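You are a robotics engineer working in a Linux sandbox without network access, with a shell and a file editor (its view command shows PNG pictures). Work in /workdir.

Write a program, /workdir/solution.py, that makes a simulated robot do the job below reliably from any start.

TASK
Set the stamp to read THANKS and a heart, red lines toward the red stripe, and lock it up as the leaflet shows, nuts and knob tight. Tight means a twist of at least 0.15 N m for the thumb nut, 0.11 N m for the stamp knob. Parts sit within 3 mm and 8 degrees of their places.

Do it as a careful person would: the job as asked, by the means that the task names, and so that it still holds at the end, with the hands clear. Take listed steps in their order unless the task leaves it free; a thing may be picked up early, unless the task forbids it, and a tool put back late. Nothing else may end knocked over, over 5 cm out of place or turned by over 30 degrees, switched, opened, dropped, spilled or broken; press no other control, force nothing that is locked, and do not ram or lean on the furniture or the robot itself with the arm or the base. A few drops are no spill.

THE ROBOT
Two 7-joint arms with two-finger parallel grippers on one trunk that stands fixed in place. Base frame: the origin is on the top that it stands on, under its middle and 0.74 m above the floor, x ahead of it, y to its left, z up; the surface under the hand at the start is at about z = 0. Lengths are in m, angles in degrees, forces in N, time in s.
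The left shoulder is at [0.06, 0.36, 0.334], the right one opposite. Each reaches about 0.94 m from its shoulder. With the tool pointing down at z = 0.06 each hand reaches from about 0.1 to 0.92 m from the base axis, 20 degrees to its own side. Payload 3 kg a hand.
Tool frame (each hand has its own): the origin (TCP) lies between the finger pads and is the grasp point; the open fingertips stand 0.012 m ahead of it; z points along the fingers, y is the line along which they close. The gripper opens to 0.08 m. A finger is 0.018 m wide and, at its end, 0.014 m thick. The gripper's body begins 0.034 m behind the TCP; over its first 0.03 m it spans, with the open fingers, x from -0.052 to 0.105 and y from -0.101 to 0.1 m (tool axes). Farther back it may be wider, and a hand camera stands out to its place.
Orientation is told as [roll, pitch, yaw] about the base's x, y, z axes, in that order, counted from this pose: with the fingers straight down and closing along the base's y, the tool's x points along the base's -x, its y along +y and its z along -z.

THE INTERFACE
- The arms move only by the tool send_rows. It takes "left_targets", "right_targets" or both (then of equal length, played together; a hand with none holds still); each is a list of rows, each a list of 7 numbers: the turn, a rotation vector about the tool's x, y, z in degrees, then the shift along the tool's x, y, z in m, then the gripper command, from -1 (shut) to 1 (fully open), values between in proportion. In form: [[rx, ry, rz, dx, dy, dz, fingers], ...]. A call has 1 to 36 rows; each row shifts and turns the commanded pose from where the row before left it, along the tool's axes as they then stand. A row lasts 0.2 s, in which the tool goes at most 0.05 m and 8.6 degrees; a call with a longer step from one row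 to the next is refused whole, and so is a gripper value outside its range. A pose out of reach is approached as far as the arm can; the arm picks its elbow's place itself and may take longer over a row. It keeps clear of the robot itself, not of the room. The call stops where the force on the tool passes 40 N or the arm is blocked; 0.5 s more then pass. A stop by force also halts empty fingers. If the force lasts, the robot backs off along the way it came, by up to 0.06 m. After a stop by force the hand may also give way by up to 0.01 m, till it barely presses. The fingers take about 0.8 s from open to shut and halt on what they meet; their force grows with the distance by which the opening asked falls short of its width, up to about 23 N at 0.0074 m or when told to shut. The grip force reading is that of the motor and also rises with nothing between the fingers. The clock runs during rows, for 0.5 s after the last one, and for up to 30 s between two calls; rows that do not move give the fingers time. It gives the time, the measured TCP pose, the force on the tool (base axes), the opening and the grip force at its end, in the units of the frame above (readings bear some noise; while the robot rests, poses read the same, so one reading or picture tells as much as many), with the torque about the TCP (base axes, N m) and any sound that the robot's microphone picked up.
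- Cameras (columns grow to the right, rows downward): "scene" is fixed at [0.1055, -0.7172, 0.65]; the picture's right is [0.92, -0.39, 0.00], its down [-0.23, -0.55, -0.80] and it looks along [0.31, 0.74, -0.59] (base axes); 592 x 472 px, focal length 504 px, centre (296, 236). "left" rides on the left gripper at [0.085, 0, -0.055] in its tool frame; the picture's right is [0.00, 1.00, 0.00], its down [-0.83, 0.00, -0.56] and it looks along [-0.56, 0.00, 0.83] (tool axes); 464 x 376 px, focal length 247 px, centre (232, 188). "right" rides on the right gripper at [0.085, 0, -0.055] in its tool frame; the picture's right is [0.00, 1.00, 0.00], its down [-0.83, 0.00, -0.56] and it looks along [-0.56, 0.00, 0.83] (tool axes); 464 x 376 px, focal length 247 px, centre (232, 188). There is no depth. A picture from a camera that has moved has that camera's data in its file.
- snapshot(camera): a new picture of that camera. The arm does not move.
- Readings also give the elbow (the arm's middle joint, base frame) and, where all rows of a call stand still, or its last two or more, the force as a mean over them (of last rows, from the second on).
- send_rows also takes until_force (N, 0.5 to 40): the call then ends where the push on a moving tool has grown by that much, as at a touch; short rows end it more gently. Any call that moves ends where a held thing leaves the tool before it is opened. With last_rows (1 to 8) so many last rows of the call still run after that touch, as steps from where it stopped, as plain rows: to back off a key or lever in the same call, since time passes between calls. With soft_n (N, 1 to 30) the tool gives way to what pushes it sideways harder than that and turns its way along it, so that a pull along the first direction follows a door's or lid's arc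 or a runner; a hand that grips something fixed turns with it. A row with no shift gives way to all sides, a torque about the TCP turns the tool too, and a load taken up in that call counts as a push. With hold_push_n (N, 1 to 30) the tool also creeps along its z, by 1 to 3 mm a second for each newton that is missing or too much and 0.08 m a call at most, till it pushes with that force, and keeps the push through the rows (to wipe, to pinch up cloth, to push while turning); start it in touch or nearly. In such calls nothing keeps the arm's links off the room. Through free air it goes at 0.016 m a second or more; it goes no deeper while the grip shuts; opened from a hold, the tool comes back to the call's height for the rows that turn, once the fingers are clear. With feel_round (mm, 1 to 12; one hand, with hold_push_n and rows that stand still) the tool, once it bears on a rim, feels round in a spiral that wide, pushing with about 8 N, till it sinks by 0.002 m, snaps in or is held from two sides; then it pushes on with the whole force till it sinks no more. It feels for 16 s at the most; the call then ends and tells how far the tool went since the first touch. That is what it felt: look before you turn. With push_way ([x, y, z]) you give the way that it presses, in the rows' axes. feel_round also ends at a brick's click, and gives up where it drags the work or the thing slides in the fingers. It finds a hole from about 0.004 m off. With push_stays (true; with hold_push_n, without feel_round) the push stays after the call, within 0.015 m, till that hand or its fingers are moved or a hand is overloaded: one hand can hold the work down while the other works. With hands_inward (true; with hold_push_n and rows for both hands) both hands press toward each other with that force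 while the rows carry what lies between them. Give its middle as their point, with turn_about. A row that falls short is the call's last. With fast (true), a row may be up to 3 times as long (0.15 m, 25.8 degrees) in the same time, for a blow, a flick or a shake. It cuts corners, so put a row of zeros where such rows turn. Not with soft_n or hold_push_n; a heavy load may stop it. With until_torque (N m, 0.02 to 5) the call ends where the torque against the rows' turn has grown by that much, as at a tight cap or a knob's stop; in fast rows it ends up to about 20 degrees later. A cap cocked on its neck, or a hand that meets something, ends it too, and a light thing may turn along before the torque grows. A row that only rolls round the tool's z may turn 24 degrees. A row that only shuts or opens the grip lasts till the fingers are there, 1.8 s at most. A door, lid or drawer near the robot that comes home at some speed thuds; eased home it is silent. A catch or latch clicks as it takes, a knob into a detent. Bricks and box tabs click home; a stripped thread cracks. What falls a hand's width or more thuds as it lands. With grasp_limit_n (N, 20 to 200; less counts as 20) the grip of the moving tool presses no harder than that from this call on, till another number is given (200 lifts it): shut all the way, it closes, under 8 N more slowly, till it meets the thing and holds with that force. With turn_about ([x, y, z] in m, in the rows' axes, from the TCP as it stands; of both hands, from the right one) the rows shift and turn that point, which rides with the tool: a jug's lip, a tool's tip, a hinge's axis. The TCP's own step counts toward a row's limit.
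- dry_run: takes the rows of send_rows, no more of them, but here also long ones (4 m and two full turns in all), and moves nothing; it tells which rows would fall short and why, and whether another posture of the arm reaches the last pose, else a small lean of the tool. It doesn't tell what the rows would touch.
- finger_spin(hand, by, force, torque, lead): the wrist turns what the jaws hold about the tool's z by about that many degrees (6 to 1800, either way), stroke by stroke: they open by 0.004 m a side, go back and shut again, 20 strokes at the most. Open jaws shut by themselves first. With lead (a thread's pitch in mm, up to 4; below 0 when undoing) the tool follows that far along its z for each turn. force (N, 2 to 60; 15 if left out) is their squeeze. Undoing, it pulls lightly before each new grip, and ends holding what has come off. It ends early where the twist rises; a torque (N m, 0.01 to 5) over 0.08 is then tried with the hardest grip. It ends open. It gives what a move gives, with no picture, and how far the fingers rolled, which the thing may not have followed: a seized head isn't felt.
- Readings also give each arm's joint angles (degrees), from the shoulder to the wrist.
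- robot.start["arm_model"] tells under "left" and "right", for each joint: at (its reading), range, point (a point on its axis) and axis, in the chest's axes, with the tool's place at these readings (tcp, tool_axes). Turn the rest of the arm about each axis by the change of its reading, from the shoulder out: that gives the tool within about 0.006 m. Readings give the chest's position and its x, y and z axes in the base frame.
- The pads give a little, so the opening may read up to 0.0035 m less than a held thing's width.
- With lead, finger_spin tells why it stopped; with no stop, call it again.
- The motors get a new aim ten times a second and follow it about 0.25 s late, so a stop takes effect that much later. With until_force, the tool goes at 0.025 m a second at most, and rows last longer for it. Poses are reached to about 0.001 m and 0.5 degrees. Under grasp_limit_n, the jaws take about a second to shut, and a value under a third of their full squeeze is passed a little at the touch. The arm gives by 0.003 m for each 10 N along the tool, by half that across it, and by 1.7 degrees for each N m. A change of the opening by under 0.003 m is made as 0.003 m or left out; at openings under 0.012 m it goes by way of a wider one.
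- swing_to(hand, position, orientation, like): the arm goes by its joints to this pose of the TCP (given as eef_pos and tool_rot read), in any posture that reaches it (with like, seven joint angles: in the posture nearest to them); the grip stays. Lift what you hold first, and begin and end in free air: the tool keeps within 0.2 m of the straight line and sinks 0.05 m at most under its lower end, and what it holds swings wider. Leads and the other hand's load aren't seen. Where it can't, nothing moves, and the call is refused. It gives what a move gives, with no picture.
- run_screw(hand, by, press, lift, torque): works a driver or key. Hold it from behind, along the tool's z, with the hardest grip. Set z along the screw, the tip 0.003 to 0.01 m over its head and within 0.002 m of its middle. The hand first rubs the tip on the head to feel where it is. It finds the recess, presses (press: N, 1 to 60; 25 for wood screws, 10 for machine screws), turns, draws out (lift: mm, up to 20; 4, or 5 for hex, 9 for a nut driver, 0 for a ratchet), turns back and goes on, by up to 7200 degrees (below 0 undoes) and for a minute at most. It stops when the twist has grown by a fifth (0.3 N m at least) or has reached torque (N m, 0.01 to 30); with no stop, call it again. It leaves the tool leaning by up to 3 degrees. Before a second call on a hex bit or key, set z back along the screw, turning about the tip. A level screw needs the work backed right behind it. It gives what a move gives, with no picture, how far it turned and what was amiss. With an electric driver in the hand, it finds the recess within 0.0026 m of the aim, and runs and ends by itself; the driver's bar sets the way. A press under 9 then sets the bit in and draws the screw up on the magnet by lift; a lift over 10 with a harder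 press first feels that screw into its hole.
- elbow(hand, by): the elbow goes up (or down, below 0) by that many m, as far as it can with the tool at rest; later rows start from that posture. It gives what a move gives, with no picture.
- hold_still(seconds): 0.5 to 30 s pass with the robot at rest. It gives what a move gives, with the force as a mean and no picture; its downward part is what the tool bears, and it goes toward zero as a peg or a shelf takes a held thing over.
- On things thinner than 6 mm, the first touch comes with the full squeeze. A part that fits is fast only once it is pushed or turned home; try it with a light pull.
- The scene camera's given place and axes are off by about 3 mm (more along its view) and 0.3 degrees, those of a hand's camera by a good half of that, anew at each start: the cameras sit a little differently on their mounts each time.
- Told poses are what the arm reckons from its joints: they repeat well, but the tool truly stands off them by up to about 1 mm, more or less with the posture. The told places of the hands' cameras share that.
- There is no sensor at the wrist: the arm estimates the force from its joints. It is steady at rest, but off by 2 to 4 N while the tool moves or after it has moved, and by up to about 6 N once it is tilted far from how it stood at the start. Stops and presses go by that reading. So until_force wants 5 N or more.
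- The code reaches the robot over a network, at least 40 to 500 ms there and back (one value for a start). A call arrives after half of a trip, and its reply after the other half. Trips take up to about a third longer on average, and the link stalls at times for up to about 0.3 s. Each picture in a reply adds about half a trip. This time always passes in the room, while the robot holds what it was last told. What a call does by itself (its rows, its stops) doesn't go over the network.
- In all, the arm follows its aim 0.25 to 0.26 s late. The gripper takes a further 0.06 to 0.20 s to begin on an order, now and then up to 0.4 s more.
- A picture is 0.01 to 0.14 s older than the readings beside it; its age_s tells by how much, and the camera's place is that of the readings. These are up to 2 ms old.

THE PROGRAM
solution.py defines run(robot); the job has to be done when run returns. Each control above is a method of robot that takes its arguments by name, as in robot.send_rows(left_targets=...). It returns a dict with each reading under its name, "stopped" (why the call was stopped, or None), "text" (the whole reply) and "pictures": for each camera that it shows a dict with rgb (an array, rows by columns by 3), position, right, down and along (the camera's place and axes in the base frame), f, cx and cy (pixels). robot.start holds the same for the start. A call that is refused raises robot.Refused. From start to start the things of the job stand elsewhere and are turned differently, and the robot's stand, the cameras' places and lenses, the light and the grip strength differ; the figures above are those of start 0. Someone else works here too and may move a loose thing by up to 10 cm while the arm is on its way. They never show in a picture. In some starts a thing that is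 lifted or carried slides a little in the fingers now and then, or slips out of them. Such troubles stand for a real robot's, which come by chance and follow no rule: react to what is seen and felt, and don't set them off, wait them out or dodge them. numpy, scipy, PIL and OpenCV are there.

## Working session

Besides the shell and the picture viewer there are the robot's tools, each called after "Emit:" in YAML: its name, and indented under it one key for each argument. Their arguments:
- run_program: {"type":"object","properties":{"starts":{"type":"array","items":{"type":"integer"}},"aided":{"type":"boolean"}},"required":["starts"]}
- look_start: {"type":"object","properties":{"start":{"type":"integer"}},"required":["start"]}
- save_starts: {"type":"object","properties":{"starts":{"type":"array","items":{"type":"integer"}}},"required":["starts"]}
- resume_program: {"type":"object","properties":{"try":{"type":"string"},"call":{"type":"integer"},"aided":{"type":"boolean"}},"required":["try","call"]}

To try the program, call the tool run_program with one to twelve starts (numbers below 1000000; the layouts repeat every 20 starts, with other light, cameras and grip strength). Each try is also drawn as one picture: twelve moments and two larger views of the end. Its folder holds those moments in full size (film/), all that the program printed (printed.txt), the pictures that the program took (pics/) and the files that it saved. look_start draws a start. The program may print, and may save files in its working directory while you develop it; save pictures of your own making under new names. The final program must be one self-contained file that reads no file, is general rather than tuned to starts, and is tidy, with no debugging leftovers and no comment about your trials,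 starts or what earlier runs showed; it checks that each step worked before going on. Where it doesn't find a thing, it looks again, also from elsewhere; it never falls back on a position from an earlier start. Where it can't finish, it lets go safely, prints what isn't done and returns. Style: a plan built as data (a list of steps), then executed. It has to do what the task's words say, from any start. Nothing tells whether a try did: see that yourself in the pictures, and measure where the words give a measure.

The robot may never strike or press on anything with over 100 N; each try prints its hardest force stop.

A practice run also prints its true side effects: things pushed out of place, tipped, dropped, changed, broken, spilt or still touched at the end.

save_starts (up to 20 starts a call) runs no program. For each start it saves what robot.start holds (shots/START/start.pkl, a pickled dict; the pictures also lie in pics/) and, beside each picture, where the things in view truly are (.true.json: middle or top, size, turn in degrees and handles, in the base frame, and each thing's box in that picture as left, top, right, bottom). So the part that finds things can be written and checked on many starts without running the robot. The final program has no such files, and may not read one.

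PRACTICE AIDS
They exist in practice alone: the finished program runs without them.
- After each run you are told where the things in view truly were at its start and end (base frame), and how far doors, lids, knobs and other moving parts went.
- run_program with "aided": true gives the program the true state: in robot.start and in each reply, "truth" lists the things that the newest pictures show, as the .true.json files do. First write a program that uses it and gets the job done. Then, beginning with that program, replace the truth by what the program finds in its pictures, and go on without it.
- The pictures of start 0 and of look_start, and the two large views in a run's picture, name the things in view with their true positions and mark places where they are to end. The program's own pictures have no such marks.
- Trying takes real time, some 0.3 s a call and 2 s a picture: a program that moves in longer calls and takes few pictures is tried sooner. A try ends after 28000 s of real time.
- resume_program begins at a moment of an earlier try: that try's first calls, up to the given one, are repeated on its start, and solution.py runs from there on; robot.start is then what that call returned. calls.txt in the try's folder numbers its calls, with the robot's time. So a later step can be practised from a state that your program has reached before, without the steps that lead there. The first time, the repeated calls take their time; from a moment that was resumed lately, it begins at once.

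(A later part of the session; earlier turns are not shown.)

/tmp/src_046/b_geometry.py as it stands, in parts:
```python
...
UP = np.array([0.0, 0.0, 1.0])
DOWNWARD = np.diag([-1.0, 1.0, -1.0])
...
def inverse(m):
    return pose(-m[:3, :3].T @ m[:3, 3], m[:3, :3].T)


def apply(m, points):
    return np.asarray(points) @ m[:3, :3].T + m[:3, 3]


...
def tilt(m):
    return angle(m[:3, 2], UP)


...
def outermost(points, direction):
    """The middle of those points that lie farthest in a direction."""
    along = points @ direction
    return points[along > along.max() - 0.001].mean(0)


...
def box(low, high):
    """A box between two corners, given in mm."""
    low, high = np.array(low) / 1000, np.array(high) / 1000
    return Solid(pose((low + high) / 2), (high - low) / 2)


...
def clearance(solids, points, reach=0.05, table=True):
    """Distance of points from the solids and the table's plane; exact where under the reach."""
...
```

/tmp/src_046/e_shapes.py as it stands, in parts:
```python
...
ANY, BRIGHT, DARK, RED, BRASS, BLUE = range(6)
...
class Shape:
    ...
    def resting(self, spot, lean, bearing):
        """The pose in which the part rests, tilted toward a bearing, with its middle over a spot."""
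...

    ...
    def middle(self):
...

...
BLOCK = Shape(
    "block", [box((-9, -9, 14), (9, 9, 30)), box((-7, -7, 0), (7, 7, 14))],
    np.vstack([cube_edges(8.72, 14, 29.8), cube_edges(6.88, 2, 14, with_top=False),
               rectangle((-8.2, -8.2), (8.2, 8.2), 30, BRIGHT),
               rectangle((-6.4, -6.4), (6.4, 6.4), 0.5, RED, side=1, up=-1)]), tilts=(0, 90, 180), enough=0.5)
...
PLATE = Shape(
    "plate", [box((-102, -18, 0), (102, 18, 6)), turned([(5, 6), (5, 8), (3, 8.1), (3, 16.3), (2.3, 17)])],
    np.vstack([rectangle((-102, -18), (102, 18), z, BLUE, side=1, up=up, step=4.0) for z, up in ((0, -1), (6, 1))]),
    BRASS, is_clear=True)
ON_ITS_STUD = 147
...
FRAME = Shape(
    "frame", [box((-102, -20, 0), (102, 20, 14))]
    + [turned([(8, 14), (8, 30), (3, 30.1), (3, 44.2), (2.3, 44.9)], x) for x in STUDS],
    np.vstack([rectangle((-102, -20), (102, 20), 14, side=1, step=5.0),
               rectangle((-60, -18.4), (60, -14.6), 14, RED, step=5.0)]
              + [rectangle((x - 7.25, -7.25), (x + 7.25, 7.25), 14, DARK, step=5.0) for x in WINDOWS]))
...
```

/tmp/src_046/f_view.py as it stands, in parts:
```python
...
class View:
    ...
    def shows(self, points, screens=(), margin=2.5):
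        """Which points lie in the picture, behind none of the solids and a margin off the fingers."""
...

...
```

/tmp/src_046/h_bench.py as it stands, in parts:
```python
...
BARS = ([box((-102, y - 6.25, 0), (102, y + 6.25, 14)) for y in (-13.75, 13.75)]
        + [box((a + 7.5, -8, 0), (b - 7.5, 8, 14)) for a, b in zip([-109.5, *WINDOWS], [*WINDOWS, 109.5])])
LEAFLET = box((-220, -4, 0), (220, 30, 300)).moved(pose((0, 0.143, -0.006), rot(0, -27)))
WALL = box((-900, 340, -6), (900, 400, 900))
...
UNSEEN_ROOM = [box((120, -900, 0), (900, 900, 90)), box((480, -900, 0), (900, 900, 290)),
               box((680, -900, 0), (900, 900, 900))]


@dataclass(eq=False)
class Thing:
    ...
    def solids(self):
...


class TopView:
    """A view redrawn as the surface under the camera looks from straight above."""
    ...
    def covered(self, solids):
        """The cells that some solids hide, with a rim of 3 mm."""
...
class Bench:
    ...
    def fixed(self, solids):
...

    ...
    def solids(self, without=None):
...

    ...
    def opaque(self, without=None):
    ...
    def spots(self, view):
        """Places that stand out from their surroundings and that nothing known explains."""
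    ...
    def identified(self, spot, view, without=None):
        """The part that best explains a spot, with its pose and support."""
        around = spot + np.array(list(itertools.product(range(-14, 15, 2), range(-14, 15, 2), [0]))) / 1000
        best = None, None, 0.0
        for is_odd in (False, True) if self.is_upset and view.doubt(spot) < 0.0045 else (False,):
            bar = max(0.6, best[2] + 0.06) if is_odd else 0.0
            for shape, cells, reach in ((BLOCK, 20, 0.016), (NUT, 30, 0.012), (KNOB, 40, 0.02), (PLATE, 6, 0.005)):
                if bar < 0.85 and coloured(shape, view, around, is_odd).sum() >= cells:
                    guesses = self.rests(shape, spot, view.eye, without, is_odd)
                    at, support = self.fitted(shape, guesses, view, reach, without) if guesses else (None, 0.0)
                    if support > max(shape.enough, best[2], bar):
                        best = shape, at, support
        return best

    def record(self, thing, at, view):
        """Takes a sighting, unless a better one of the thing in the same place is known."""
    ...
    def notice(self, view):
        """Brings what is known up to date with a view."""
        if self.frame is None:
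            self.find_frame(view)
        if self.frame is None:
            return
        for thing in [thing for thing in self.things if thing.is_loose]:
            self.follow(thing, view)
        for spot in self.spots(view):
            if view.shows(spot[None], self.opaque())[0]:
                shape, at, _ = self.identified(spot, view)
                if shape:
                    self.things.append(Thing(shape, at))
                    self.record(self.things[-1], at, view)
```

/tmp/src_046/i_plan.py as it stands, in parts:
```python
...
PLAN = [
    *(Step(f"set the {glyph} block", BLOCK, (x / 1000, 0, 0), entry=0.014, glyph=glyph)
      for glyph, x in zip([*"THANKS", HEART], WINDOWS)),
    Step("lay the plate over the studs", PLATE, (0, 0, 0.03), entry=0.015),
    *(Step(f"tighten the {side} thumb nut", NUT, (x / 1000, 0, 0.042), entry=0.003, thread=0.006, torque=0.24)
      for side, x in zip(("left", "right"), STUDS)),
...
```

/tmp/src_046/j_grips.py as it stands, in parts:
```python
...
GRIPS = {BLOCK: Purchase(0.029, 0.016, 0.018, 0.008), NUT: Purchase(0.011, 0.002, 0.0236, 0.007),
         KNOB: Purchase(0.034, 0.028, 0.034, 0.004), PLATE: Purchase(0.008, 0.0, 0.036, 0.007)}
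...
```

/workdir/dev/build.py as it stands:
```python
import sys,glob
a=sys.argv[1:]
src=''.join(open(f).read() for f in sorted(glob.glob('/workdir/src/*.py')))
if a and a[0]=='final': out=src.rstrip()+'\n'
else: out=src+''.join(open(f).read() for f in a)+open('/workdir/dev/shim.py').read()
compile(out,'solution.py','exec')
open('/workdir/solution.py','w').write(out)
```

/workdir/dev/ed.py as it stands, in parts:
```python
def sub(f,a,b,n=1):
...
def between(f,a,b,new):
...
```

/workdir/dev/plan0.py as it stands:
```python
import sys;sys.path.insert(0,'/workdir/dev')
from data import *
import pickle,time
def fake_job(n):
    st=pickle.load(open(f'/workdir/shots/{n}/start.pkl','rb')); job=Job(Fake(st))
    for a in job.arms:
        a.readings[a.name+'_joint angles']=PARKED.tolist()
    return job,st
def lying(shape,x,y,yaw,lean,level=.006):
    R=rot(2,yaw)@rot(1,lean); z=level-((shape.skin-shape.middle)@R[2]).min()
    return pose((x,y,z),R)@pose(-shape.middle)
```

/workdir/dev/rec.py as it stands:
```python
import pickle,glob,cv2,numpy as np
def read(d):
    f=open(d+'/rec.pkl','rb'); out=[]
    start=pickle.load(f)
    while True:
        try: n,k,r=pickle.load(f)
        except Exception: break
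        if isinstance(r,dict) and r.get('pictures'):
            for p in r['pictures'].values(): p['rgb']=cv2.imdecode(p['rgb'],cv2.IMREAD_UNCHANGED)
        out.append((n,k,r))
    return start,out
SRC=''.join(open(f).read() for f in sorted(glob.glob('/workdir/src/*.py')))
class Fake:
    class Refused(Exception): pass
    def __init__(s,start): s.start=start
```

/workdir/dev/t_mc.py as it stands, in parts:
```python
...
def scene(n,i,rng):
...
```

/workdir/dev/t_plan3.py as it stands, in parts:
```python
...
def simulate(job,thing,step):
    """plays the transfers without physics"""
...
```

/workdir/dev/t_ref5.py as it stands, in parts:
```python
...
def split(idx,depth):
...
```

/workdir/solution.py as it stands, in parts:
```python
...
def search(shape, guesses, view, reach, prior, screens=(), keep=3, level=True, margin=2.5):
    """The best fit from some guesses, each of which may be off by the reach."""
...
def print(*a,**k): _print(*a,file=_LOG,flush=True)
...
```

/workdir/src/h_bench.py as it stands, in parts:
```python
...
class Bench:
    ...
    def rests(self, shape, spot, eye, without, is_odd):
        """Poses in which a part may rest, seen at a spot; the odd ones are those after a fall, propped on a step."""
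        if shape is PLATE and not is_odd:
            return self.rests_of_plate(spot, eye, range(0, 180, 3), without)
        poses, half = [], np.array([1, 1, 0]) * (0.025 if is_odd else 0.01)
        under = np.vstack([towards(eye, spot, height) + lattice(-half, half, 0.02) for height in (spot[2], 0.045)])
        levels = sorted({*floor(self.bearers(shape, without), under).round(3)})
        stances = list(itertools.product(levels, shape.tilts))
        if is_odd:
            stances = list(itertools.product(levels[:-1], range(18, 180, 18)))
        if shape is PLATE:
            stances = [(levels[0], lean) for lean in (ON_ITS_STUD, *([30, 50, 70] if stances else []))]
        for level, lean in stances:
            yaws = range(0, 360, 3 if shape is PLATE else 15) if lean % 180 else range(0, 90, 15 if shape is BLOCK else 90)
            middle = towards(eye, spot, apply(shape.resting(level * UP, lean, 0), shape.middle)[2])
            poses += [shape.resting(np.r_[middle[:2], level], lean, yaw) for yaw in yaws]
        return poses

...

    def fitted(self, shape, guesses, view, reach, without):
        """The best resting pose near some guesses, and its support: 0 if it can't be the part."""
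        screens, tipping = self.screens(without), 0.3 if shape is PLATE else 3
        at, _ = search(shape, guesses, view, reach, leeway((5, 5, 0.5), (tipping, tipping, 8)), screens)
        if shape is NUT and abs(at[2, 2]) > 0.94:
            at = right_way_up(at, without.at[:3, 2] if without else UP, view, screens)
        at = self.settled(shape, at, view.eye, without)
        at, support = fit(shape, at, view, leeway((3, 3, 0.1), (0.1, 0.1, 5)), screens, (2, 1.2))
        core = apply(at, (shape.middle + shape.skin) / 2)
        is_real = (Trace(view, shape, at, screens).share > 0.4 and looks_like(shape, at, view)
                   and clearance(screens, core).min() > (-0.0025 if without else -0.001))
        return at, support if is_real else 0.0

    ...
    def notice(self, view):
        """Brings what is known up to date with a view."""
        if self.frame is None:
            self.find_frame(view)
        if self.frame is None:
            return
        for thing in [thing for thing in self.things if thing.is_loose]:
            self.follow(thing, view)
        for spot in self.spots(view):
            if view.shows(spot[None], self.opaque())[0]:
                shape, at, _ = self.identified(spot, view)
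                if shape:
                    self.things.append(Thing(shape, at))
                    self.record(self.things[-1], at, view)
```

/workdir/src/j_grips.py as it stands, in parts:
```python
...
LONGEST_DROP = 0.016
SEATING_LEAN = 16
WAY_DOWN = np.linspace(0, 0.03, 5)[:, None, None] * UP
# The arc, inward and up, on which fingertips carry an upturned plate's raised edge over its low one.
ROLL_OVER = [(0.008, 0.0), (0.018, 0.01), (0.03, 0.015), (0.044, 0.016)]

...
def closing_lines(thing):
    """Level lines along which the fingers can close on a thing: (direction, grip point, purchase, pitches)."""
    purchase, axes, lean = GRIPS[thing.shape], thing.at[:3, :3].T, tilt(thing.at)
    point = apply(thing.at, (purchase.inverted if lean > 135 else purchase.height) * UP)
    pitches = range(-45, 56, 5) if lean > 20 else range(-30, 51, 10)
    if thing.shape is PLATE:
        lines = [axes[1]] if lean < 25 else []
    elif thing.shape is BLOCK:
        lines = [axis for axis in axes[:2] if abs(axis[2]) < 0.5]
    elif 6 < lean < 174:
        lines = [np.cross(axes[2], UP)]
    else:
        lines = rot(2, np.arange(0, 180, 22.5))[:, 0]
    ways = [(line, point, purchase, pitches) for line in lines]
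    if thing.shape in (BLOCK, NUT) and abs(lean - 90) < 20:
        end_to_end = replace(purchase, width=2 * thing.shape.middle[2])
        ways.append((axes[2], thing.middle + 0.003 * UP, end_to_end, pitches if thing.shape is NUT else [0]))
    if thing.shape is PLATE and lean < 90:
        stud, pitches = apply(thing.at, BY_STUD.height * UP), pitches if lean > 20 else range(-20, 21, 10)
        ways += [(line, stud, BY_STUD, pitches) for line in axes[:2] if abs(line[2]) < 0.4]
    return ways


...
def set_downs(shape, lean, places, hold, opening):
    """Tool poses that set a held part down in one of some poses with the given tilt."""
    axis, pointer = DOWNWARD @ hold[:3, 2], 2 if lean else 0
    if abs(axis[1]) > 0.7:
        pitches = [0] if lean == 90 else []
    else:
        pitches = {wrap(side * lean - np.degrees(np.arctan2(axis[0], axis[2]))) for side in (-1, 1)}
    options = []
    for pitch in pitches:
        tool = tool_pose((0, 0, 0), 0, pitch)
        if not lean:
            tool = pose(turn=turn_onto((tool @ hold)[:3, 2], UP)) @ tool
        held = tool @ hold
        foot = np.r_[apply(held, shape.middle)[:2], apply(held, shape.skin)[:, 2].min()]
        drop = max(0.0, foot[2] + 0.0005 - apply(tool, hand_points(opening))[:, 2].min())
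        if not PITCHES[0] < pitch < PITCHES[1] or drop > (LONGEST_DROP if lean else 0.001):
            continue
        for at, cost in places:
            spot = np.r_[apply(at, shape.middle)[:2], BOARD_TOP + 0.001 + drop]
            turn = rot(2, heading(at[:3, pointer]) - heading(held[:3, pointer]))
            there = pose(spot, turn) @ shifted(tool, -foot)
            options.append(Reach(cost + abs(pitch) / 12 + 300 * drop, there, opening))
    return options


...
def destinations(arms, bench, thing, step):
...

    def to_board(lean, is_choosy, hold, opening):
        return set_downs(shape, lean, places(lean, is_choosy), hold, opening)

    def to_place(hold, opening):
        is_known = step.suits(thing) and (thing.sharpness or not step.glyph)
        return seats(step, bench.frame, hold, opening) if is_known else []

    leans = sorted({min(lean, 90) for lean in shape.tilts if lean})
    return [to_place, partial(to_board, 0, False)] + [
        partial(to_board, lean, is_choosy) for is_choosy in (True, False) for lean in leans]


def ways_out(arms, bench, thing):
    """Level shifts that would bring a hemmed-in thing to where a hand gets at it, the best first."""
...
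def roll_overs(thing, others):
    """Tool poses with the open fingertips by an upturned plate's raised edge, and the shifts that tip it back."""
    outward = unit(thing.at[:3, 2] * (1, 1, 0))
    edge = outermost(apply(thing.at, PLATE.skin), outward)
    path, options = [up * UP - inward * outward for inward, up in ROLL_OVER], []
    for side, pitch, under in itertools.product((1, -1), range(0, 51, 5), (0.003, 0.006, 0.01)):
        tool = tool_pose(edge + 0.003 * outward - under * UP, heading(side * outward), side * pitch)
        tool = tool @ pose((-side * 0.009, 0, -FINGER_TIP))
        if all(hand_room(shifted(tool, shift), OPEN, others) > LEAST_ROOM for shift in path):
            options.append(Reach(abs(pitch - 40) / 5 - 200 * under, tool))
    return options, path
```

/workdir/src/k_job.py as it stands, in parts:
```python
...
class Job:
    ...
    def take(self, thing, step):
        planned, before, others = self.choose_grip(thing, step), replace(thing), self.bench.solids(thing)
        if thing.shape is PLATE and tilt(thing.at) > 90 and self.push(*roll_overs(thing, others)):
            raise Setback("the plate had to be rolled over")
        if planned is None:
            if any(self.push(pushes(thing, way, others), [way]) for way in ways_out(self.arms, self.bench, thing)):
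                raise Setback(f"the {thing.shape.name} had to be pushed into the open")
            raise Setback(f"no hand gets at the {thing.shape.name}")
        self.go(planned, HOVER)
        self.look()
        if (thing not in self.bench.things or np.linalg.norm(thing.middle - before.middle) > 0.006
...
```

```bash
cd /workdir && cat src/f_view.py && cat dev/t_mc.py
```

```text
# ---------------------------------------------------------------- pictures

FINGER_PIECES = ([(0, 0.012), (0.0135, 0.012), (0.0145, -0.0055), (0, -0.0055)],
                 [(0.007, -0.005), (0.015, -0.005), (0.027, -0.022), (0.015, -0.022)],
                 [(0.009, -0.021), (0.027, -0.021), (0.04, -0.036), (0.009, -0.036)])
WHITE_SPOTS = ((0.013, -0.01), (0.014, -0.0115), (0.015, -0.013), (0.017, -0.016))
RAY_STEPS = np.array([1.5, 3, 5, 8, 12, 17, 23, 30, 38, 48])[:, None, None] / 1000


def told_pose(picture):
    axes = np.array([picture["right"], picture["down"], picture["along"]], float).T
    return pose(picture["position"], Rotation.from_matrix(axes).as_matrix())


def sample(image, pixels):
    """Interpolated values of an image at an array of pixels."""
    flat = (pixels.reshape(-1, 2) - 0.5).astype(np.float32)
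    rows = np.pad(flat, ((0, 64 - len(flat) % 64), (0, 0))).reshape(-1, 64, 2)
    values = cv2.remap(image, rows, None, cv2.INTER_LINEAR, borderMode=cv2.BORDER_REPLICATE)
    return values.reshape((-1,) + image.shape[2:])[:len(flat)].reshape(pixels.shape[:-1] + image.shape[2:])


def blurred(image, sigma):
    return cv2.GaussianBlur(image, (0, 0), sigma)


def gradient(image):
    return np.dstack([cv2.Scharr(image, cv2.CV_32F, *order) / 32 for order in ((1, 0), (0, 1))])


class View:
    """A hand camera's picture, its colours taken relative to those of the white fingers."""

    def __init__(self, picture, tool, mount, opening):
        self.tool, self.opening, self.camera = tool, opening, tool @ mount
        self.focal, self.centre = picture["f"], np.array([picture["cx"], picture["cy"]])
        raw = np.asarray(picture["rgb"], np.float32)[..., :3] + 2
        spots = [(0.0095, side * (opening / 2 + y), z) for side in (-1, 1) for y, z in WHITE_SPOTS]
        self.rgb = raw / np.median(sample(blurred(raw, 1.5), self.project(apply(tool, spots))), axis=0)
        logs = np.log(blurred(self.rgb, 0.9))
        self.redness, self.blueness = logs[..., 0] - logs[..., 1], logs[..., 2] - logs[..., 1]
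        self.lightness = logs.mean(2)

    @property
    def eye(self):
        return self.camera[:3, 3]

    def project(self, points):
        local = (points - self.eye) @ self.camera[:3, :3]
        return self.centre + self.focal * local[..., :2] / np.maximum(local[..., 2:], 1e-4)

    def on_level(self, pixels, height):
        """Where the rays through some pixels meet a level plane."""
        pixels = (np.asarray(pixels) - self.centre) / self.focal
        rays = np.concatenate([pixels, np.ones_like(pixels[..., :1])], -1) @ self.camera[:3, :3].T
        return self.eye + rays * (height - self.eye[2]) / np.minimum(rays[..., 2:], -1e-3)

    def doubt(self, point):
        """How far off this view may place something that rests at a point."""
        sight = self.eye - point
        return 0.001 + 0.008 * (sight @ sight) / max(sight[2], 0.001)

    def shows(self, points, screens=(), margin=2.5):
        """Which points lie in the picture, behind none of the solids and a margin off the fingers."""
        pixels = self.project(points)
        shown = (sample(self.free, pixels) >= margin) & ((pixels > 2) & (pixels < 2 * self.centre - 2)).all(1)
        rays = points[shown] + RAY_STEPS * unit(self.eye - points[shown])
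        shown[shown] = clearance(screens, rays, 0).min(0) > -0.0004
        return shown

    @cached_property
    def free(self):
        """Each pixel's distance from the fingers and the picture's border."""
        mask = np.zeros(self.rgb.shape[:2], np.uint8)
        mask[1:-1, 1:-1] = 1
        for side, piece in itertools.product((-1, 1), FINGER_PIECES):
            corners = [(x, side * (self.opening / 2 + y), z) for x in (-0.0095, 0.0095) for y, z in piece]
            hull = cv2.convexHull(self.project(apply(self.tool, corners)).astype(np.int32))
            cv2.fillConvexPoly(mask, hull, 0)
        return cv2.distanceTransform(mask, cv2.DIST_L2, 3)

    @cached_property
    def slopes(self):
        """For each cue, the gradient of what it names; for any edge, with its angle doubled."""
        red, green, blue = cv2.split(blurred(self.rgb, 0.5))
        light = 0.3 * red + 0.5 * green + 0.2 * blue
        level = blurred(light, 4) + 0.1
        bright, reds, yellows = (gradient(channel) / level[..., None] for channel in
                                 (light, blurred(red - green, 0.6), blurred(green - blue, 0.6)))
        doubled = sum(weight * (g[..., 0] + 1j * g[..., 1]) ** 2
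                      for weight, g in ((1, bright), (3, reds), (3, yellows)))
        doubled /= np.sqrt(np.abs(doubled)) + 1e-9
        return [np.dstack([doubled.real, doubled.imag]) / 0.05, bright / 0.06, -bright / 0.06,
                reds / 0.04, yellows / 0.025, gradient(blurred(self.blueness, 1.2)) / 0.004]

    @cached_property
    def directions(self):
        """The slopes with their strength levelled off at 1."""
        return np.array([slope / np.sqrt(1 + (slope ** 2).sum(2, keepdims=True)) for slope in self.slopes])


# ---------------------------------------------------------------- fitting shapes to pictures

class Trace:
    """The edges of a posed shape that a view should show."""

    def __init__(self, view, shape, at, screens=(), margin=2.5):
        rows = shape.outline(apply(inverse(at), view.eye))
        points = apply(at, rows[:, POINT])
        tangents, sight = rows[:, TANGENT] @ at[:3, :3].T, unit(view.eye - points)
        pixels = view.project(points)
        weights = np.linalg.norm(np.cross(tangents, sight), axis=1)
        shown = weights > 0.25
        expected = weights[shown].sum()
        shown &= view.shows(points, [*screens, *shape.placed(at)[shape.is_clear:]], margin)
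        rows, points, tangents, pixels = rows[shown], points[shown], tangents[shown], pixels[shown]
        normals = unit(view.project(points + 1e-4 * tangents) - pixels)[:, ::-1] * (1, -1)
        inward = view.project(points + 1e-4 * rows[:, INWARD] @ at[:3, :3].T) - pixels
        normals *= np.where((normals * inward).sum(1, keepdims=True) < 0, -1, 1)
        self.view, self.points, self.pixels, self.normals = view, points, pixels, normals
        self.cues, self.weights = rows[:, CUE].astype(int), weights[shown]
        self.share = self.weights.sum() / max(expected, 1)
        doubled = np.stack([normals[:, 0] ** 2 - normals[:, 1] ** 2, 2 * normals.prod(1)], 1)
        self.wanted = np.where(self.cues[:, None] == ANY, doubled, normals)

    def support(self):
        """How well the picture bears the edges out, from about 0 to 1."""
        strength = self.profiles(np.array([-0.5, 0, 0.5]), self.view.directions).max(1)
        return float(strength @ self.weights / (self.weights.sum() + 3))

    def profiles(self, offsets, fields):
        pixels = self.pixels[:, None] + offsets[:, None] * self.normals[:, None]
        found = np.zeros(pixels.shape)
        for cue in np.unique(self.cues):
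            found[self.cues == cue] = sample(fields[cue], pixels[self.cues == cue])
        return (found * self.wanted[:, None]).sum(2)

    def best_shift(self, reach):
        """The best support within some pixels, and the shift that gives it."""
        steps = np.arange(-int(reach), int(reach) + 1, 1 + int(reach) // 14)
        shifts = np.stack(np.meshgrid(steps, steps), -1).reshape(-1, 2)
        fields = self.view.directions
        x, y = np.clip(self.pixels.astype(int)[:, None] + shifts, 0, np.array(fields.shape[2:0:-1]) - 1).T
        scores = (fields[self.cues, y, x] * self.wanted).sum(2) @ self.weights / (self.weights.sum() + 3)
        return float(scores.max()), shifts[scores.argmax()]

    def misses(self, reach):
        """How far the likeliest edge lies from each sample along its normal, and a weight."""
        offsets = np.arange(-2 * np.ceil(reach) - 4, 2 * np.ceil(reach) + 5) / 2
        p = self.profiles(offsets, self.view.slopes)
        middle = p[:, 2:-2]
        strength = np.maximum(middle, 0) ** 2 / (1 + middle ** 2)
        peaks = (middle >= p[:, 1:-3]) & (middle >= p[:, 3:-1])
        merit = peaks * strength * np.exp(-(offsets[2:-2] / reach) ** 2)
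        each, best = np.arange(len(p)), merit.argmax(1)
        before, at, after = (p[each, best + i] for i in (0, 2, 4))
        fine = np.clip((after - before) / np.maximum(2 * (2 * at - before - after), 1e-6), -0.5, 0.5)
        return offsets[best + 2] + fine, self.weights * (peaks * strength)[each, best]

    def slope(self, origin):
        """How far the samples move along their normals with a shift and a turn of the shape."""
        view = self.view
        depth = (self.points - view.eye) @ view.camera[:3, 2]
        back = -((self.pixels - view.centre) * self.normals).sum(1)
        rates = np.c_[view.focal * self.normals, back] @ view.camera[:3, :3].T / depth[:, None]
        return np.hstack([rates, np.cross(self.points - origin, rates)])


def leeway(shifts, turns, axes=np.eye(3)):
    """The stiffness of a prior, from its spreads in mm and degrees about some axes."""
    spreads = np.r_[np.broadcast_to(shifts, 3) / 1000, np.radians(np.broadcast_to(turns, 3))]
    both = np.kron(np.eye(2), axes)
    return both @ np.diag(spreads ** -2.0) @ both.T


def fit(shape, at, view, prior, screens=(), reaches=(3, 2, 1.2), margin=2.5):
    """Draws a pose onto the edges in a view; gives it with its support."""
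    start = at
    for reach in reaches:
        trace = Trace(view, shape, at, screens, margin)
        slope, (misses, weights) = trace.slope(at[:3, 3]), trace.misses(reach)
        drift = np.r_[at[:3, 3] - start[:3, 3], Rotation.from_matrix(at[:3, :3] @ start[:3, :3].T).as_rotvec()]
        step = np.zeros(6)
        for _ in range(4):
            weighted = slope.T * weights / (1 + (2 * (misses - slope @ step) / reach) ** 2) ** 2
            step = np.linalg.solve(weighted @ slope + prior, weighted @ misses - prior @ drift)
        at = nudged(at, step)
    return at, Trace(view, shape, at, screens, margin).support()


def search(shape, guesses, view, reach, prior, screens=(), keep=3, level=True, margin=2.5):
    """The best fit from some guesses, each of which may be off by the reach."""
    ranked = []
    for at in guesses:
        trace = Trace(view, shape, at, screens, margin)
        if trace.share < 0.15:
            continue
        middle = trace.points.mean(0)
        depth = (middle - view.eye) @ view.camera[:3, 2]
        score, shift = trace.best_shift(reach * view.focal / depth)
        if level:
            by = view.on_level(view.project(middle) + shift, middle[2]) - middle
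        else:
            by = view.camera[:3, :2] @ shift * depth / view.focal
        ranked.append((score, shifted(at, by)))
    ranked.sort(key=lambda pair: -pair[0])
    fits = [fit(shape, at, view, prior, screens, margin=margin) for _, at in ranked[:keep]]
    return max(fits, key=lambda pair: pair[1], default=(guesses[0], 0.0))
"""t_mc.py SEED COUNT [shapes]: parts displaced as by a drop or by someone; prints those that the planner can't place"""
import sys;sys.path.insert(0,'/workdir/dev')
from t_plan3 import *
import glob
@cache
def full_layout(n):
    T={}
    for s in [n]+list(range(100+n,200,20)):
        for f in glob.glob(f'/workdir/shots/{s}/pics/*.true.json'):
            for t in json.load(open(f))['things']:
                if any(k in t['name'] for k in('block','nut','knob','plate','frame')): T[(t['name'],round(t['centre'][0]*50),round(t['centre'][1]*50))]=t
    return list(T.values())
def scene(n,i,rng):
    job,st=fake_job(n); b=job.bench; L=full_layout(n)
    b.frame=pose((*[t for t in L if 'frame' in t['name']][0]['centre'][:2],.006),rot(2,-90))
    T=[]
    for t in L:
        nm=t['name']
        if 'frame' in nm: continue
        sh=BLOCK if 'block' in nm else NUT if 'nut' in nm else KNOB if 'knob' in nm else PLATE
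        lean=min(sh.tilts,key=lambda a:abs(a-t['tilt'])) if sh is not PLATE else 0
        at=sh.resting(np.r_[t['centre'][:2],max(0,t['foot_top_z'][0])],lean,t['yaw'])
        g=None if sh is not BLOCK else HEART if 'heart' in nm else nm.split()[1].upper()
        T.append(Thing(sh,at,.001,g,1.0))
    b.things=T
    def pick(step):
        home=apply(b.frame,step.place)
        return min((t for t in T if t.is_loose and step.suits(t)),key=lambda t:np.linalg.norm(t.middle-home))
    for step in PLAN[:i]:
        t=pick(step); t.at=shifted(b.frame@pose(step.place),-step.thread*UP); t.is_loose=False
    return job,pick(PLAN[i])
P={BLOCK:(.3,.65,.05),NUT:(.45,.1,.2,.25),KNOB:(.2,.7,.1),PLATE:(1,)}
def case(seed,only=None):
    rng=np.random.default_rng(seed); n=int(rng.integers(20))
    i=int(rng.integers(11)) if not only else int(rng.choice({'b':range(7),'p':[7],'n':[8,9],'k':[10]}[rng.choice(list(only))]))
    job,th=scene(n,i,rng); b=job.bench; sh=th.shape; kind=rng.choice(['drop','move','way'],p=(.4,.35,.25)); m0=th.middle
    for _ in range(500):
        lean=rng.choice(sh.tilts,p=P[sh]) if kind!='move' else min(sh.tilts,key=lambda a:abs(a-tilt(th.at)))
        if kind=='drop': p=m0[:2]+rng.normal(0,.02,2)
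        elif kind=='move': p=m0[:2]+rot(2,rng.uniform(0,360))[:2,0]*rng.uniform(.02,.1)
        else: p=m0[:2]+rng.uniform()*(apply(b.frame,PLAN[i].place)-m0)[:2]+rng.normal(0,.015,2)
        level=floor(b.fixed([BOARD]),np.r_[p,0][None])[0]
        at=sh.resting(np.r_[p,level],lean,rng.uniform(0,360))
        if clearance(b.solids(th)+b.plinths,shifted(pose(apply(at,sh.middle)),(0,0,0))[None,:3,3],table=False).min()>0 and clearance(b.solids(th)+b.plinths,apply(at,sh.skin)+.0005*UP,table=False).min()>0: break
    else: return None
    th.at=at
    return job,th,PLAN[i],f"{seed} L{n} s{i} {sh.name} {kind} t{lean} fr{(apply(inverse(b.frame),th.middle)*1000).round()[:2]} base{th.middle.round(3)} gap{1000*clearance(b.obstacles(th),apply(at,sh.skin),table=False).min():.0f}"
if __name__=='__main__':
    a=sys.argv[1]
    seeds=map(int,a.split(',')) if ',' in a else range(int(a),int(a)+int(sys.argv[2]))
    for seed in seeds:
        c=case(seed,sys.argv[3] if len(sys.argv)>3 else None)
        if c: print(c[3],simulate(*c[:3]),flush=True)
```

```bash
cd /workdir && cat > /tmp/e1.py <<'EOF'
import sys; sys.path.insert(0,'/workdir/dev')
from ed import *
sub('j_grips','''# The arc, inward and up, on which fingertips carry an upturned plate's raised edge over its low one.
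ROLL_OVER = [(0.008, 0.0), (0.018, 0.01), (0.03, 0.015), (0.044, 0.016)]''',
'''# The arc on which fingertips carry a plate's raised edge over its low one: how far inward, and the share of the rise.
ROLL_OVER = [(0.008, 0.0), (0.018, 0.6), (0.03, 0.95), (0.044, 1.0), (0.058, 1.0)]''')
sub('j_grips','''    edge = outermost(apply(thing.at, PLATE.skin), outward)
    path, options = [up * UP - inward * outward for inward, up in ROLL_OVER], []
''','''    low, edge = sorted(apply(thing.at, [(0, -0.018, 0.006), (0, 0.018, 0.006)]), key=lambda point: point[2])
    rise = GRIPS[PLATE].width - (edge - low)[2]
    path, options = [share * rise * UP - inward * outward for inward, share in ROLL_OVER], []
''')
sub('j_grips','if thing.shape is PLATE and lean < 90:','if thing.shape is PLATE and lean < ON_EDGE:')
sub('j_grips','SEATING_LEAN = 16\n','SEATING_LEAN = 16\nON_EDGE = 80\n')
sub('k_job','if thing.shape is PLATE and tilt(thing.at) > 90 and','if thing.shape is PLATE and tilt(thing.at) > ON_EDGE and')
sub('h_bench','''            stances = [(levels[0], lean) for lean in (ON_ITS_STUD, *([30, 50, 70] if stances else []))]
        for level, lean in stances:
            yaws = range(0, 360, 3 if shape is PLATE else 15) if lean % 180 else range(0, 90, 15 if shape is BLOCK else 90)
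''','''            stances = [(levels[0], lean) for lean in (ON_ITS_STUD, 90, *([30, 50, 70] if stances else []))]
        step = 3 if shape is PLATE else 15
        for level, lean in stances:
            yaws = range(0, 360, step) if lean % 180 else range(0, 90, step) if shape is BLOCK else [0]
''')
sub('h_bench','''    def fitted(self, shape, guesses''','''    def high_spots(self, view):
        """Small patches of brass that may be the stud of a plate which has fallen onto the blocks."""
        patches = TopView(view, 0.055, 0.0015).patches(-view.blueness, 0.6)
        middles = [points.mean(0) for points in patches if 8 < len(points) < 100]
        return [middle for middle in middles if clearance(self.fixed(BARS), middle[None], table=False)[0] < 0.045]

    def fitted(self, shape, guesses''')
sub('h_bench','''        for spot in self.spots(view):
''','''        for spot in [*self.spots(view), *(self.high_spots(view) if self.is_upset else [])]:
''')
sub('j_grips','axis, pointer = DOWNWARD @ hold[:3, 2], 2 if lean else 0','axis, pointer = DOWNWARD @ hold[:3, 2], 2 if lean % 180 else 0')
sub('j_grips','''    leans = sorted({min(lean, 90) for lean in shape.tilts if lean})
    return [to_place, partial(to_board, 0, False)] + [
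        partial(to_board, lean, is_choosy) for is_choosy in (True, False) for lean in leans]
''','''    leans = sorted({min(lean, 90) for lean in shape.tilts if lean})
    stances = [(0, False), *((lean, is_choosy) for is_choosy in (True, False) for lean in leans)]
    if tilt(thing.at) > 135 and 180 in shape.tilts:
        stances.append((180, True))
    return [to_place] + [partial(to_board, lean, is_choosy) for lean, is_choosy in stances]
''')
EOF
python3 /tmp/e1.py && sed -n 60,158p src/b_geometry.py && cat dev/data.py | head -60
```

```text
def gap(a, b):
    """Distance and angle between two poses."""
    turn = Rotation.from_matrix(a[:3, :3].T @ b[:3, :3]).magnitude()
    return float(np.linalg.norm(a[:3, 3] - b[:3, 3])), float(np.degrees(turn))


def heading(v):
    return float(np.degrees(np.arctan2(v[1], v[0])))


def wrap(degrees, low=-180.0):
    return (degrees - low) % 360 + low


def tool_pose(place, yaw=0.0, pitch=0.0):
    """A tool pointing down; a pitch above 0 raises the camera's side."""
    return pose(place, rot(2, yaw) @ rot(1, pitch) @ DOWNWARD)


def outermost(points, direction):
    """The middle of those points that lie farthest in a direction."""
    along = points @ direction
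    return points[along > along.max() - 0.001].mean(0)


def lattice(low, high, step):
    """Points on the faces of a box."""
    axes = [np.linspace(a, b, max(2, int(np.ceil((b - a) / step)) + 1)) for a, b in zip(low, high)]
    points = np.array(list(itertools.product(*axes)))
    return points[(np.isclose(points, low) | np.isclose(points, high)).any(1)]


@dataclass
class Solid:
    """A box or, with a profile of (radius, height) pairs, a turned body round its own z."""
    at: np.ndarray
    half: np.ndarray
    profile: np.ndarray = None

    def moved(self, by):
        return Solid(by @ self.at, self.half, self.profile)

    @property
    def extent(self):
        return np.abs(self.at[:3, :3]) @ self.half

    @property
    def corners(self):
        return apply(self.at, self.half * list(itertools.product((-1, 1), repeat=3)))

    def distance(self, points):
        local = (points - self.at[:3, 3]) @ self.at[:3, :3]
        over = np.abs(local) - self.half
        if self.profile is not None:
            radius = np.interp(local[:, 2], self.profile[:, 1], self.profile[:, 0])
            over[:, 0] = np.hypot(local[:, 0], local[:, 1]) - radius
            over[:, 1] = -1
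        return np.linalg.norm(np.maximum(over, 0), axis=1) + np.minimum(over.max(1), 0)


def box(low, high):
    """A box between two corners, given in mm."""
    low, high = np.array(low) / 1000, np.array(high) / 1000
    return Solid(pose((low + high) / 2), (high - low) / 2)


def turned(profile, x=0.0):
    """A turned body from (radius, height) pairs in mm, from the bottom up."""
    profile = np.array(profile) / 1000
    middle, radius = (profile[0, 1] + profile[-1, 1]) / 2, profile[:, 0].max()
    half = np.array([radius, radius, profile[-1, 1] - middle])
    return Solid(pose((x / 1000, 0, middle)), half, profile - (0, middle))


def clearance(solids, points, reach=0.05, table=True):
    """Distance of points from the solids and the table's plane; exact where under the reach."""
    flat = points.reshape(-1, 3)
    nearest = flat[:, 2].copy() if table else np.full(len(flat), reach)
    low, high = flat.min(0, initial=9) - reach, flat.max(0, initial=-9) + reach
    for solid in solids:
        middle, extent = solid.at[:3, 3], solid.extent
        if (middle + extent > low).all() and (middle - extent < high).all():
            nearest = np.minimum(nearest, solid.distance(flat))
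    return nearest.reshape(points.shape[:-1])


def floor(solids, points, grow=0.0):
    """The height of the solids' tops under some points, with their outlines grown a little."""
    heights = np.zeros(len(points))
    low, high = points.min(0)[:2] - 0.01, points.max(0)[:2] + 0.01
    for solid in solids:
        middle, extent = solid.at[:3, 3], solid.extent
        if ((middle + extent)[:2] > low).all() and ((middle - extent)[:2] < high).all():
            under = solid.distance(points * (1, 1, 0) + middle * UP) < grow
            heights[under] = np.maximum(heights[under], middle[2] + extent[2])
    return heights

import sys;sys.path.insert(0,'/workdir/dev')
from rec import *
exec(SRC)
np.set_printoptions(precision=4,suppress=True,linewidth=200)
def pictures(d):
    """yields dict(pic, arm, tool, width, truth(all known so far), seen, n) for each snapshot"""
    st,calls=read(d); rd=dict(st); out=[]; known={}
    mounts={a:inverse(pose(st[a+'_eef_pos'],Rotation.from_euler('xyz',st[a+'_tool_rot'],degrees=True).as_matrix()@DOWNWARD))@told_pose(st['pictures'][a]) for a in('left','right')}
    for i,(n,k,r) in enumerate(calls):
        if not isinstance(r,dict): continue
        if n=='snapshot':
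            a=k['camera']
            if a=='scene': continue
            p=r['pictures'][a]
            out.append(dict(pic=p,arm=a,tool=pose(rd[a+'_eef_pos'],Rotation.from_euler('xyz',rd[a+'_tool_rot'],degrees=True).as_matrix()@DOWNWARD),mount=mounts[a],width=rd[a+'_width'],seen=r.get('truth',[]),n=i+1,dir=d))
        else: rd.update(r)
    return st,out
def overlay(view,items,centre=None,half=.03,sz=400,margin=2.5):
    uv=view.project(np.array(centre)); d=(np.array(centre)-view.eye)@view.camera[:3,2]; r=half*view.focal/max(d,.01); k=sz/2/r
    M=np.array([[k,0,sz/2-uv[0]*k+.5*k-.5],[0,k,sz/2-uv[1]*k+.5*k-.5]])
    im=cv2.warpAffine(view.rgb,M,(sz,sz),flags=cv2.INTER_CUBIC)
    im=np.clip(im*(225/max(np.percentile(im,99),.2)),0,255).astype(np.uint8)[:,:,::-1].copy()
    col=[(0,255,255),(255,255,0),(255,0,255),(0,255,0),(255,0,0),(0,0,255)]
    for it in items:
        t=Trace(view,it[0],it[1],it[2] if len(it)>2 else (),margin)
        for p,c in zip((t.pixels-uv)*k+sz/2-.5,t.cues): cv2.circle(im,(int(p[0]*8),int(p[1]*8)),10,col[c],-1,cv2.LINE_AA,3)
    return im
def sheet(tiles,cols,name='v.png'):
    tiles=list(tiles)
    while len(tiles)%cols: tiles.append(np.zeros_like(tiles[0]))
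    cv2.imwrite('/workdir/'+name,np.vstack([np.hstack(tiles[i:i+cols]) for i in range(0,len(tiles),cols)]))
def label(im,t): cv2.putText(im,t,(3,14),0,.45,(255,255,255),1,cv2.LINE_AA); return im
def calibrated(ps,verbose=False):
    mounts={}
    for a in('left','right'):
        Q=[P for P in ps if P['arm']==a and P['width']>.07][:3]
        if not Q: continue
        offs=[]
        for P in Q:
            v=View(P['pic'],P['tool'],P['mount'],P['width']); sh=pads_shape(P['width'])
            at,s=search(sh,[shifted(v.tool,d*v.camera[:3,2]) for d in np.arange(-.01,.0101,.0005)],v,.005,leeway(4,.001),level=False,margin=0)
            offs.append(np.r_[(inverse(v.tool)@at)[:3,3],s/1000])
        if verbose: print(Q[0]['dir'][-7:],a,(np.array(offs)*1000).round(2).tolist())
        mounts[a]=shifted(Q[0]['mount'],-np.median(offs,0)[:3])
    for P in ps: P['view']=View(P['pic'],P['tool'],mounts.get(P['arm'],P['mount']),P['width'])
    return ps
def truth_of(st,ps):
    K={}
    for t in st.get('truth',[])+[t for P in ps for t in P['seen']]: K.setdefault(t['name']+(str(round(t['centre'][1],1)) if 'nut' in t['name'] else ''),t)
    return K
def true_pose(t):
    c=t['centre']; z=t['foot_top_z'][0]
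    return pose((c[0],c[1],z),rot(2,t['yaw']))
def frame_pose(st,ps): return true_pose(truth_of(st,ps)['stamp frame'])
def inview(v,c,m=25):
    c=np.array(c); return (c-v.eye)@v.camera[:3,2]>0 and sample(v.free,v.project(c[None]))[0]>m
def state(name,n):
    S=pickle.load(open(f'/tmp/state_{name}_{n}.pkl','rb')); job=Job(Fake(S['start'])); job.arms[0].readings.update(S['readings']); SH={s.name:s for s in(BLOCK,NUT,KNOB,PLATE)}
    for a,m in zip(job.arms,S['mounts']): a.mount=m; a.aim=a.tool; job.arm=a if a.name==S['arm'] else job.arm
    job.bench.frame=S['frame']; job.bench.things=[Thing(**dict(t,shape=SH[t['shape']])) for t in S['things']]
```

```bash
cd /workdir/dev && export OMP_NUM_THREADS=1 && (timeout 400 python3 t_prop.py 046_start76,243,300,plate > /tmp/p1.txt 2>&1 & timeout 400 python3 t_prop.py 046_start61,293,320,plate 046_start62,336,360,plate > /tmp/p2.txt 2>&1; wait); cut -c1-260 /tmp/p1.txt /tmp/p2.txt
```

```text
046_start76 fixed 7
  | 247 | t5 d0.21 | []  2.4s | ['plate e[-1  0  0] t6 s0.70']  13.8s
  | 249 | t5 d0.22 | []  3.2s | ['plate e[0 0 0] t6 s0.86']  20.4s
  | 251 | t5 d0.26 | []  2.7s | ['plate e[-1  0  0] t5 s0.82']  9.5s
  | 253 | t5 d0.28 | []  3.5s | ['plate e[ 0 -1  0] t6 s0.89']  20.1s
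  | 270 | t5 d0.21 | []  1.9s | ['plate e[-1  0  0] t6 s0.74']  10.9s
  | 272 | t5 d0.23 | []  1.9s | []  11.6s
  | 274 | t5 d0.25 | []  1.4s | []  8.0s
046_start61 fixed 7
  | 293 | t90 d0.15 | []  2.7s | ['plate e[0 1 0] t90 s0.68']  27.8s
  | 295 | t90 d0.25 | []  4.4s | ['plate e[-1 -2  0] t90 s0.83']  29.3s
  | 297 | t90 d0.24 | []  4.1s | ['plate e[ 0 -1  0] t90 s0.83']  20.5s
  | 299 | t90 d0.29 | []  3.3s | ['plate e[ 0 -2  0] t90 s0.78']  20.0s
  | 301 | t90 d0.31 | []  1.1s | ['plate e[-2  0  0] t90 s0.81']  7.2s
  | 319 | t90 d0.25 | []  3.0s | ['plate e[0 1 0] t90 s0.83']  18.7s
046_start62 fixed 7
  | 336 | t90 d0.15 | []  1.1s | ['plate e[0 0 0] t90 s0.68']  8.3s
  | 338 | t90 d0.25 | []  3.7s | ['plate e[ 0 -2  0] t90 s0.73']  21.5s
  | 340 | t90 d0.26 | []  4.2s | ['plate e[ 0 -2  0] t90 s0.73']  27.0s
  | 342 | t90 d0.27 | []  3.3s | ['plate e[ 0 -2  0] t90 s0.72']  17.2s
  | 344 | t90 d0.34 | []  2.0s | ['plate e[-1 -1  0] t90 s0.76']  6.1s
  | 346 | t90 d0.34 | []  2.9s | ['plate e[-1 -1  0] t90 s0.82']  10.8s
```

```bash
cd /workdir && cat > /tmp/e2.py <<'EOF'
import sys; sys.path.insert(0,'/workdir/dev')
from ed import *
between('h_bench','    def high_spots(self, view):','    def fitted(self','''    def high_spots(self, view):
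        """Specks of brass over the blocks, as of the stud of a plate that has fallen onto them."""
        brass = [solid for thing in self.things if thing.shape.round_cue == BRASS for solid in thing.solids]
        top = TopView(view, 0.055, 0.0015)
        top.shown &= top.covered(self.fixed([OVER_BLOCKS])) & ~top.covered(brass + self.fixed(FRAME.solids[1:]))
        return [points.mean(0) for points in top.patches(-view.blueness, 0.6) if 8 < len(points) < 100]

''')
sub('h_bench','LEAFLET = box(','OVER_BLOCKS = box((-80, -25, 30), (80, 25, 50))\nLEAFLET = box(')
between('h_bench','        for spot in [*self.spots(view)','                    self.record(self.things[-1], at, view)','''        for spots in (self.spots, self.high_spots) if self.is_upset else (self.spots,):
            for spot in spots(view):
                shape, at, _ = self.identified(spot, view) if view.shows(spot[None], self.opaque())[0] else NOTHING
                if shape:
                    self.things.append(Thing(shape, at))
''')
sub('h_bench','        best = None, None, 0.0\n','        best = NOTHING\n')
sub('h_bench','''               box((680, -900, 0), (900, 900, 900))]
''','''               box((680, -900, 0), (900, 900, 900))]
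NOTHING = None, None, 0.0
''')
EOF
python3 /tmp/e2.py && tail -22 src/h_bench.py && cd dev && export OMP_NUM_THREADS=1 && (timeout 400 python3 t_prop.py 046_start76,243,275,plate > /tmp/p1.txt 2>&1 & timeout 400 python3 t_prop.py 046_start62,336,341,plate 046_start60,0,60,plate > /tmp/p2.txt 2>&1; wait); cut -c1-260 /tmp/p1.txt /tmp/p2.txt
```

```text
            if other_support > support + 0.06:
                at, support = other_at, other_support
                thing.shape, thing.at, thing.doubt, thing.sharpness = other, at, 1.0, 0.0
        if support > thing.shape.enough - 0.1:
            self.record(thing, at, view)
        elif share > 0.75:
            self.things.remove(thing)

    def notice(self, view):
        """Brings what is known up to date with a view."""
        if self.frame is None:
            self.find_frame(view)
        if self.frame is None:
            return
        for thing in [thing for thing in self.things if thing.is_loose]:
            self.follow(thing, view)
        for spots in (self.spots, self.high_spots) if self.is_upset else (self.spots,):
            for spot in spots(view):
                shape, at, _ = self.identified(spot, view) if view.shows(spot[None], self.opaque())[0] else NOTHING
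                if shape:
                    self.things.append(Thing(shape, at))
                    self.record(self.things[-1], at, view)
046_start76 fixed 7
  | 247 | t5 d0.21 | []  1.8s | ['plate e[-1  0  0] t6 s0.70']  9.6s
  | 249 | t5 d0.22 | []  2.3s | ['plate e[0 0 0] t6 s0.86']  13.9s
  | 251 | t5 d0.26 | []  1.8s | ['plate e[-1  0  0] t5 s0.82']  6.9s
  | 253 | t5 d0.28 | []  2.6s | ['plate e[ 0 -1  0] t6 s0.89']  16.3s
  | 270 | t5 d0.21 | []  2.0s | ['plate e[-1  0  0] t6 s0.74']  10.8s
  | 272 | t5 d0.23 | []  1.8s | []  10.9s
  | 274 | t5 d0.25 | []  1.4s | []  8.0s
046_start62 fixed 7
  | 336 | t90 d0.15 | []  1.1s | ['plate e[0 0 0] t90 s0.68']  8.2s
  | 338 | t90 d0.25 | []  3.5s | ['plate e[ 0 -2  0] t90 s0.73']  19.5s
  | 340 | t90 d0.26 | []  3.7s | ['plate e[ 0 -2  0] t90 s0.73']  25.3s
046_start60 fixed 0
  | 11 | t4 d0.37 | ['plate e[ 0 -1  0] t4 s0.91']  3.4s | ['plate e[ 0 -1  0] t4 s0.91']  3.3s
  | 13 | t4 d0.38 | ['plate e[ 0 -1  0] t4 s0.89']  1.4s | ['plate e[ 0 -1  0] t4 s0.89']  2.6s
  | 25 | t4 d0.25 | ['plate e[0 0 0] t4 s0.91']  2.8s | ['plate e[0 0 0] t4 s0.91']  14.0s
  | 27 | t4 d0.29 | ['plate e[-1  0  0] t4 s0.87']  2.0s | ['plate e[-1  0  0] t4 s0.87']  10.7s
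  | 31 | t4 d0.30 | ['plate e[0 0 0] t4 s0.92']  2.4s | ['plate e[0 0 0] t4 s0.92']  6.9s
```

```bash
cd /workdir && python3 dev/build.py final && awk 'length>120{print FILENAME": "FNR": "length}' solution.py; wc -l solution.py; python3 - <<'EOF'
import ast,re,collections
s=open('/workdir/solution.py').read(); t=ast.parse(s)
names=set()
for n in ast.walk(t):
    if isinstance(n,(ast.FunctionDef,ast.ClassDef)): names.add(n.name)
    elif isinstance(n,ast.Name) and isinstance(n.ctx,ast.Store): names.add(n.id)
    elif isinstance(n,ast.Attribute) and isinstance(n.ctx,ast.Store): names.add(n.attr)
    elif isinstance(n,ast.arg): names.add(n.arg)
    elif isinstance(n,ast.alias): names.add((n.asname or n.name).split('.')[0])
c=collections.Counter(re.findall(r'\w+',s))
print('once:',[n for n in names if c[n]<2])
print([l for l in s.splitlines() if re.search(r'\b(start ?\d|trial|debug|TODO|truth|open\()',l)])
EOF
cd dev; export OMP_NUM_THREADS=1; cat t_plan3.py | head -50
```

```text
2048 solution.py
once: ['run']
[]
import sys;sys.path.insert(0,'/workdir/dev')
from plan0 import *
import json
def layout(n):
    T={}
    for c in('scene','left','right'):
        for t in json.load(open(f'/workdir/shots/{n}/pics/000_{c}.true.json'))['things']: T[(t['name'],tuple(t['centre']))]=t
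    return list(T.values())
def simulate(job,thing,step):
    """plays the transfers without physics"""
    out=''
    for k in range(6):
        t=time.time()
        g=job.choose_grip(thing,step)
        if g is None:
            for sh in ways_out(job.arms,job.bench,thing):
                o=pushes(thing,sh,job.bench.solids(thing)); r=job.best_reach(lambda a:o,HOVER)
                if r: break
            else: return out+' FAIL'
            thing.at=shifted(thing.at,sh); out+=f" push{r.arm.name[0]}{angle(r.tool[:3,2],-UP):.0f}{(sh[:2]*1000).round()}({time.time()-t:.0f}s)"; continue
        hold=pinched(thing,g.tool,g.width); sol=job.bench.solids(thing)
        for d in job.destinations:
            r=reached(g.arm,d(hold,g.opening),sol,HOVER,g.posture)
            if r: break
        thing.at=r.tool@hold; out+=f" {g.arm.name[0]}{angle(g.tool[:3,2],-UP):.0f}>{angle(r.tool[:3,2],-UP):.0f}(t{tilt(thing.at):.0f},{time.time()-t:.0f}s)"
        if r.is_seat: return out
        thing.at=shifted(thing.at,-.001*UP)
    return out+' LOOP'
if __name__=='__main__':
  rng=np.random.default_rng(int(sys.argv[1]))
  for n in map(int,sys.argv[3:]):
    job,st=fake_job(n); b=job.bench; L=layout(n); fr=[t for t in L if 'frame' in t['name']]
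    if not fr: continue
    b.frame=pose((*fr[0]['centre'][:2],.006),rot(2,-90))
    base=[Thing(BLOCK,BLOCK.resting(np.r_[t['centre'][:2],.006],0,t['yaw'])) for t in L if 'block' in t['name']]
    for kind in sys.argv[2].split(','):
        shape,step={'b':(BLOCK,PLAN[rng.integers(7)]),'n':(NUT,PLAN[8]),'k':(KNOB,PLAN[10])}[kind[0]]
        while True:
            at=shape.resting(apply(b.frame,(rng.uniform(-.35,.35),rng.uniform(-.17,.11),0)),int(kind[1:]),rng.uniform(0,360))
            b.things=list(base if shape is BLOCK else base[:2])
            if clearance(b.obstacles(None),apply(at,shape.skin),table=False).min()>.005: break
        th=Thing(shape,at,glyph=step.glyph,sharpness=1); b.things.append(th); p=apply(inverse(b.frame),th.middle)
        print(n,kind,p[:2].round(2),simulate(job,th,step),flush=True)
```

```bash
cd /workdir/dev && export OMP_NUM_THREADS=1 && cat > t_180.py <<'EOF'
from t_mc import *
for seed in map(int,sys.argv[1:]):
    rng=np.random.default_rng(seed); n=int(rng.integers(20)); i=int(rng.choice([2,5,8,9,10]))
    job,th=scene(n,i,rng); b=job.bench; sh=th.shape
    for _ in range(500):
        p=apply(b.frame,(rng.uniform(-.12,.12),rng.choice([-1,1])*rng.uniform(.03,.055),0))
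        at=sh.resting(p,180,rng.uniform(0,360))
        if clearance(b.solids(th)+b.plinths,apply(at,sh.skin)+.0005*UP,table=False).min()>0: break
    th.at=at
    print(seed,n,i,sh.name,(apply(inverse(b.frame),th.middle)*1000).round()[:2],simulate(job,th,PLAN[i]),flush=True)
EOF
grep -n "SRC" rec.py plan0.py | head; (timeout 280 python3 t_180.py 1 2 3 4 5 6 7 8 > /tmp/p1.txt 2>&1 & timeout 280 python3 t_180.py 11 12 13 14 15 16 17 18 > /tmp/p2.txt 2>&1; wait); cut -c1-200 /tmp/p1.txt /tmp/p2.txt
```

```text
rec.py:12:SRC=''.join(open(f).read() for f in sorted(glob.glob('/workdir/src/*.py')))
1 9 8 nut [108. -54.]  l50>40(t90,44s) l5>37(t48,8s) r35>13(t0,1s)
2 16 5 block [55. 35.]  l30>60(t90,23s) r35>55(t0,2s) r0>0(t0,0s)
3 16 2 block [-63. -45.]  l35>55(t90,13s) r30>60(t0,2s) r0>0(t0,0s)
11 2 2 block [108.  39.]  r0>0(t180,173s) l55>35(t90,25s) r30>60(t0,1s) r0>0(t0,1s)
```

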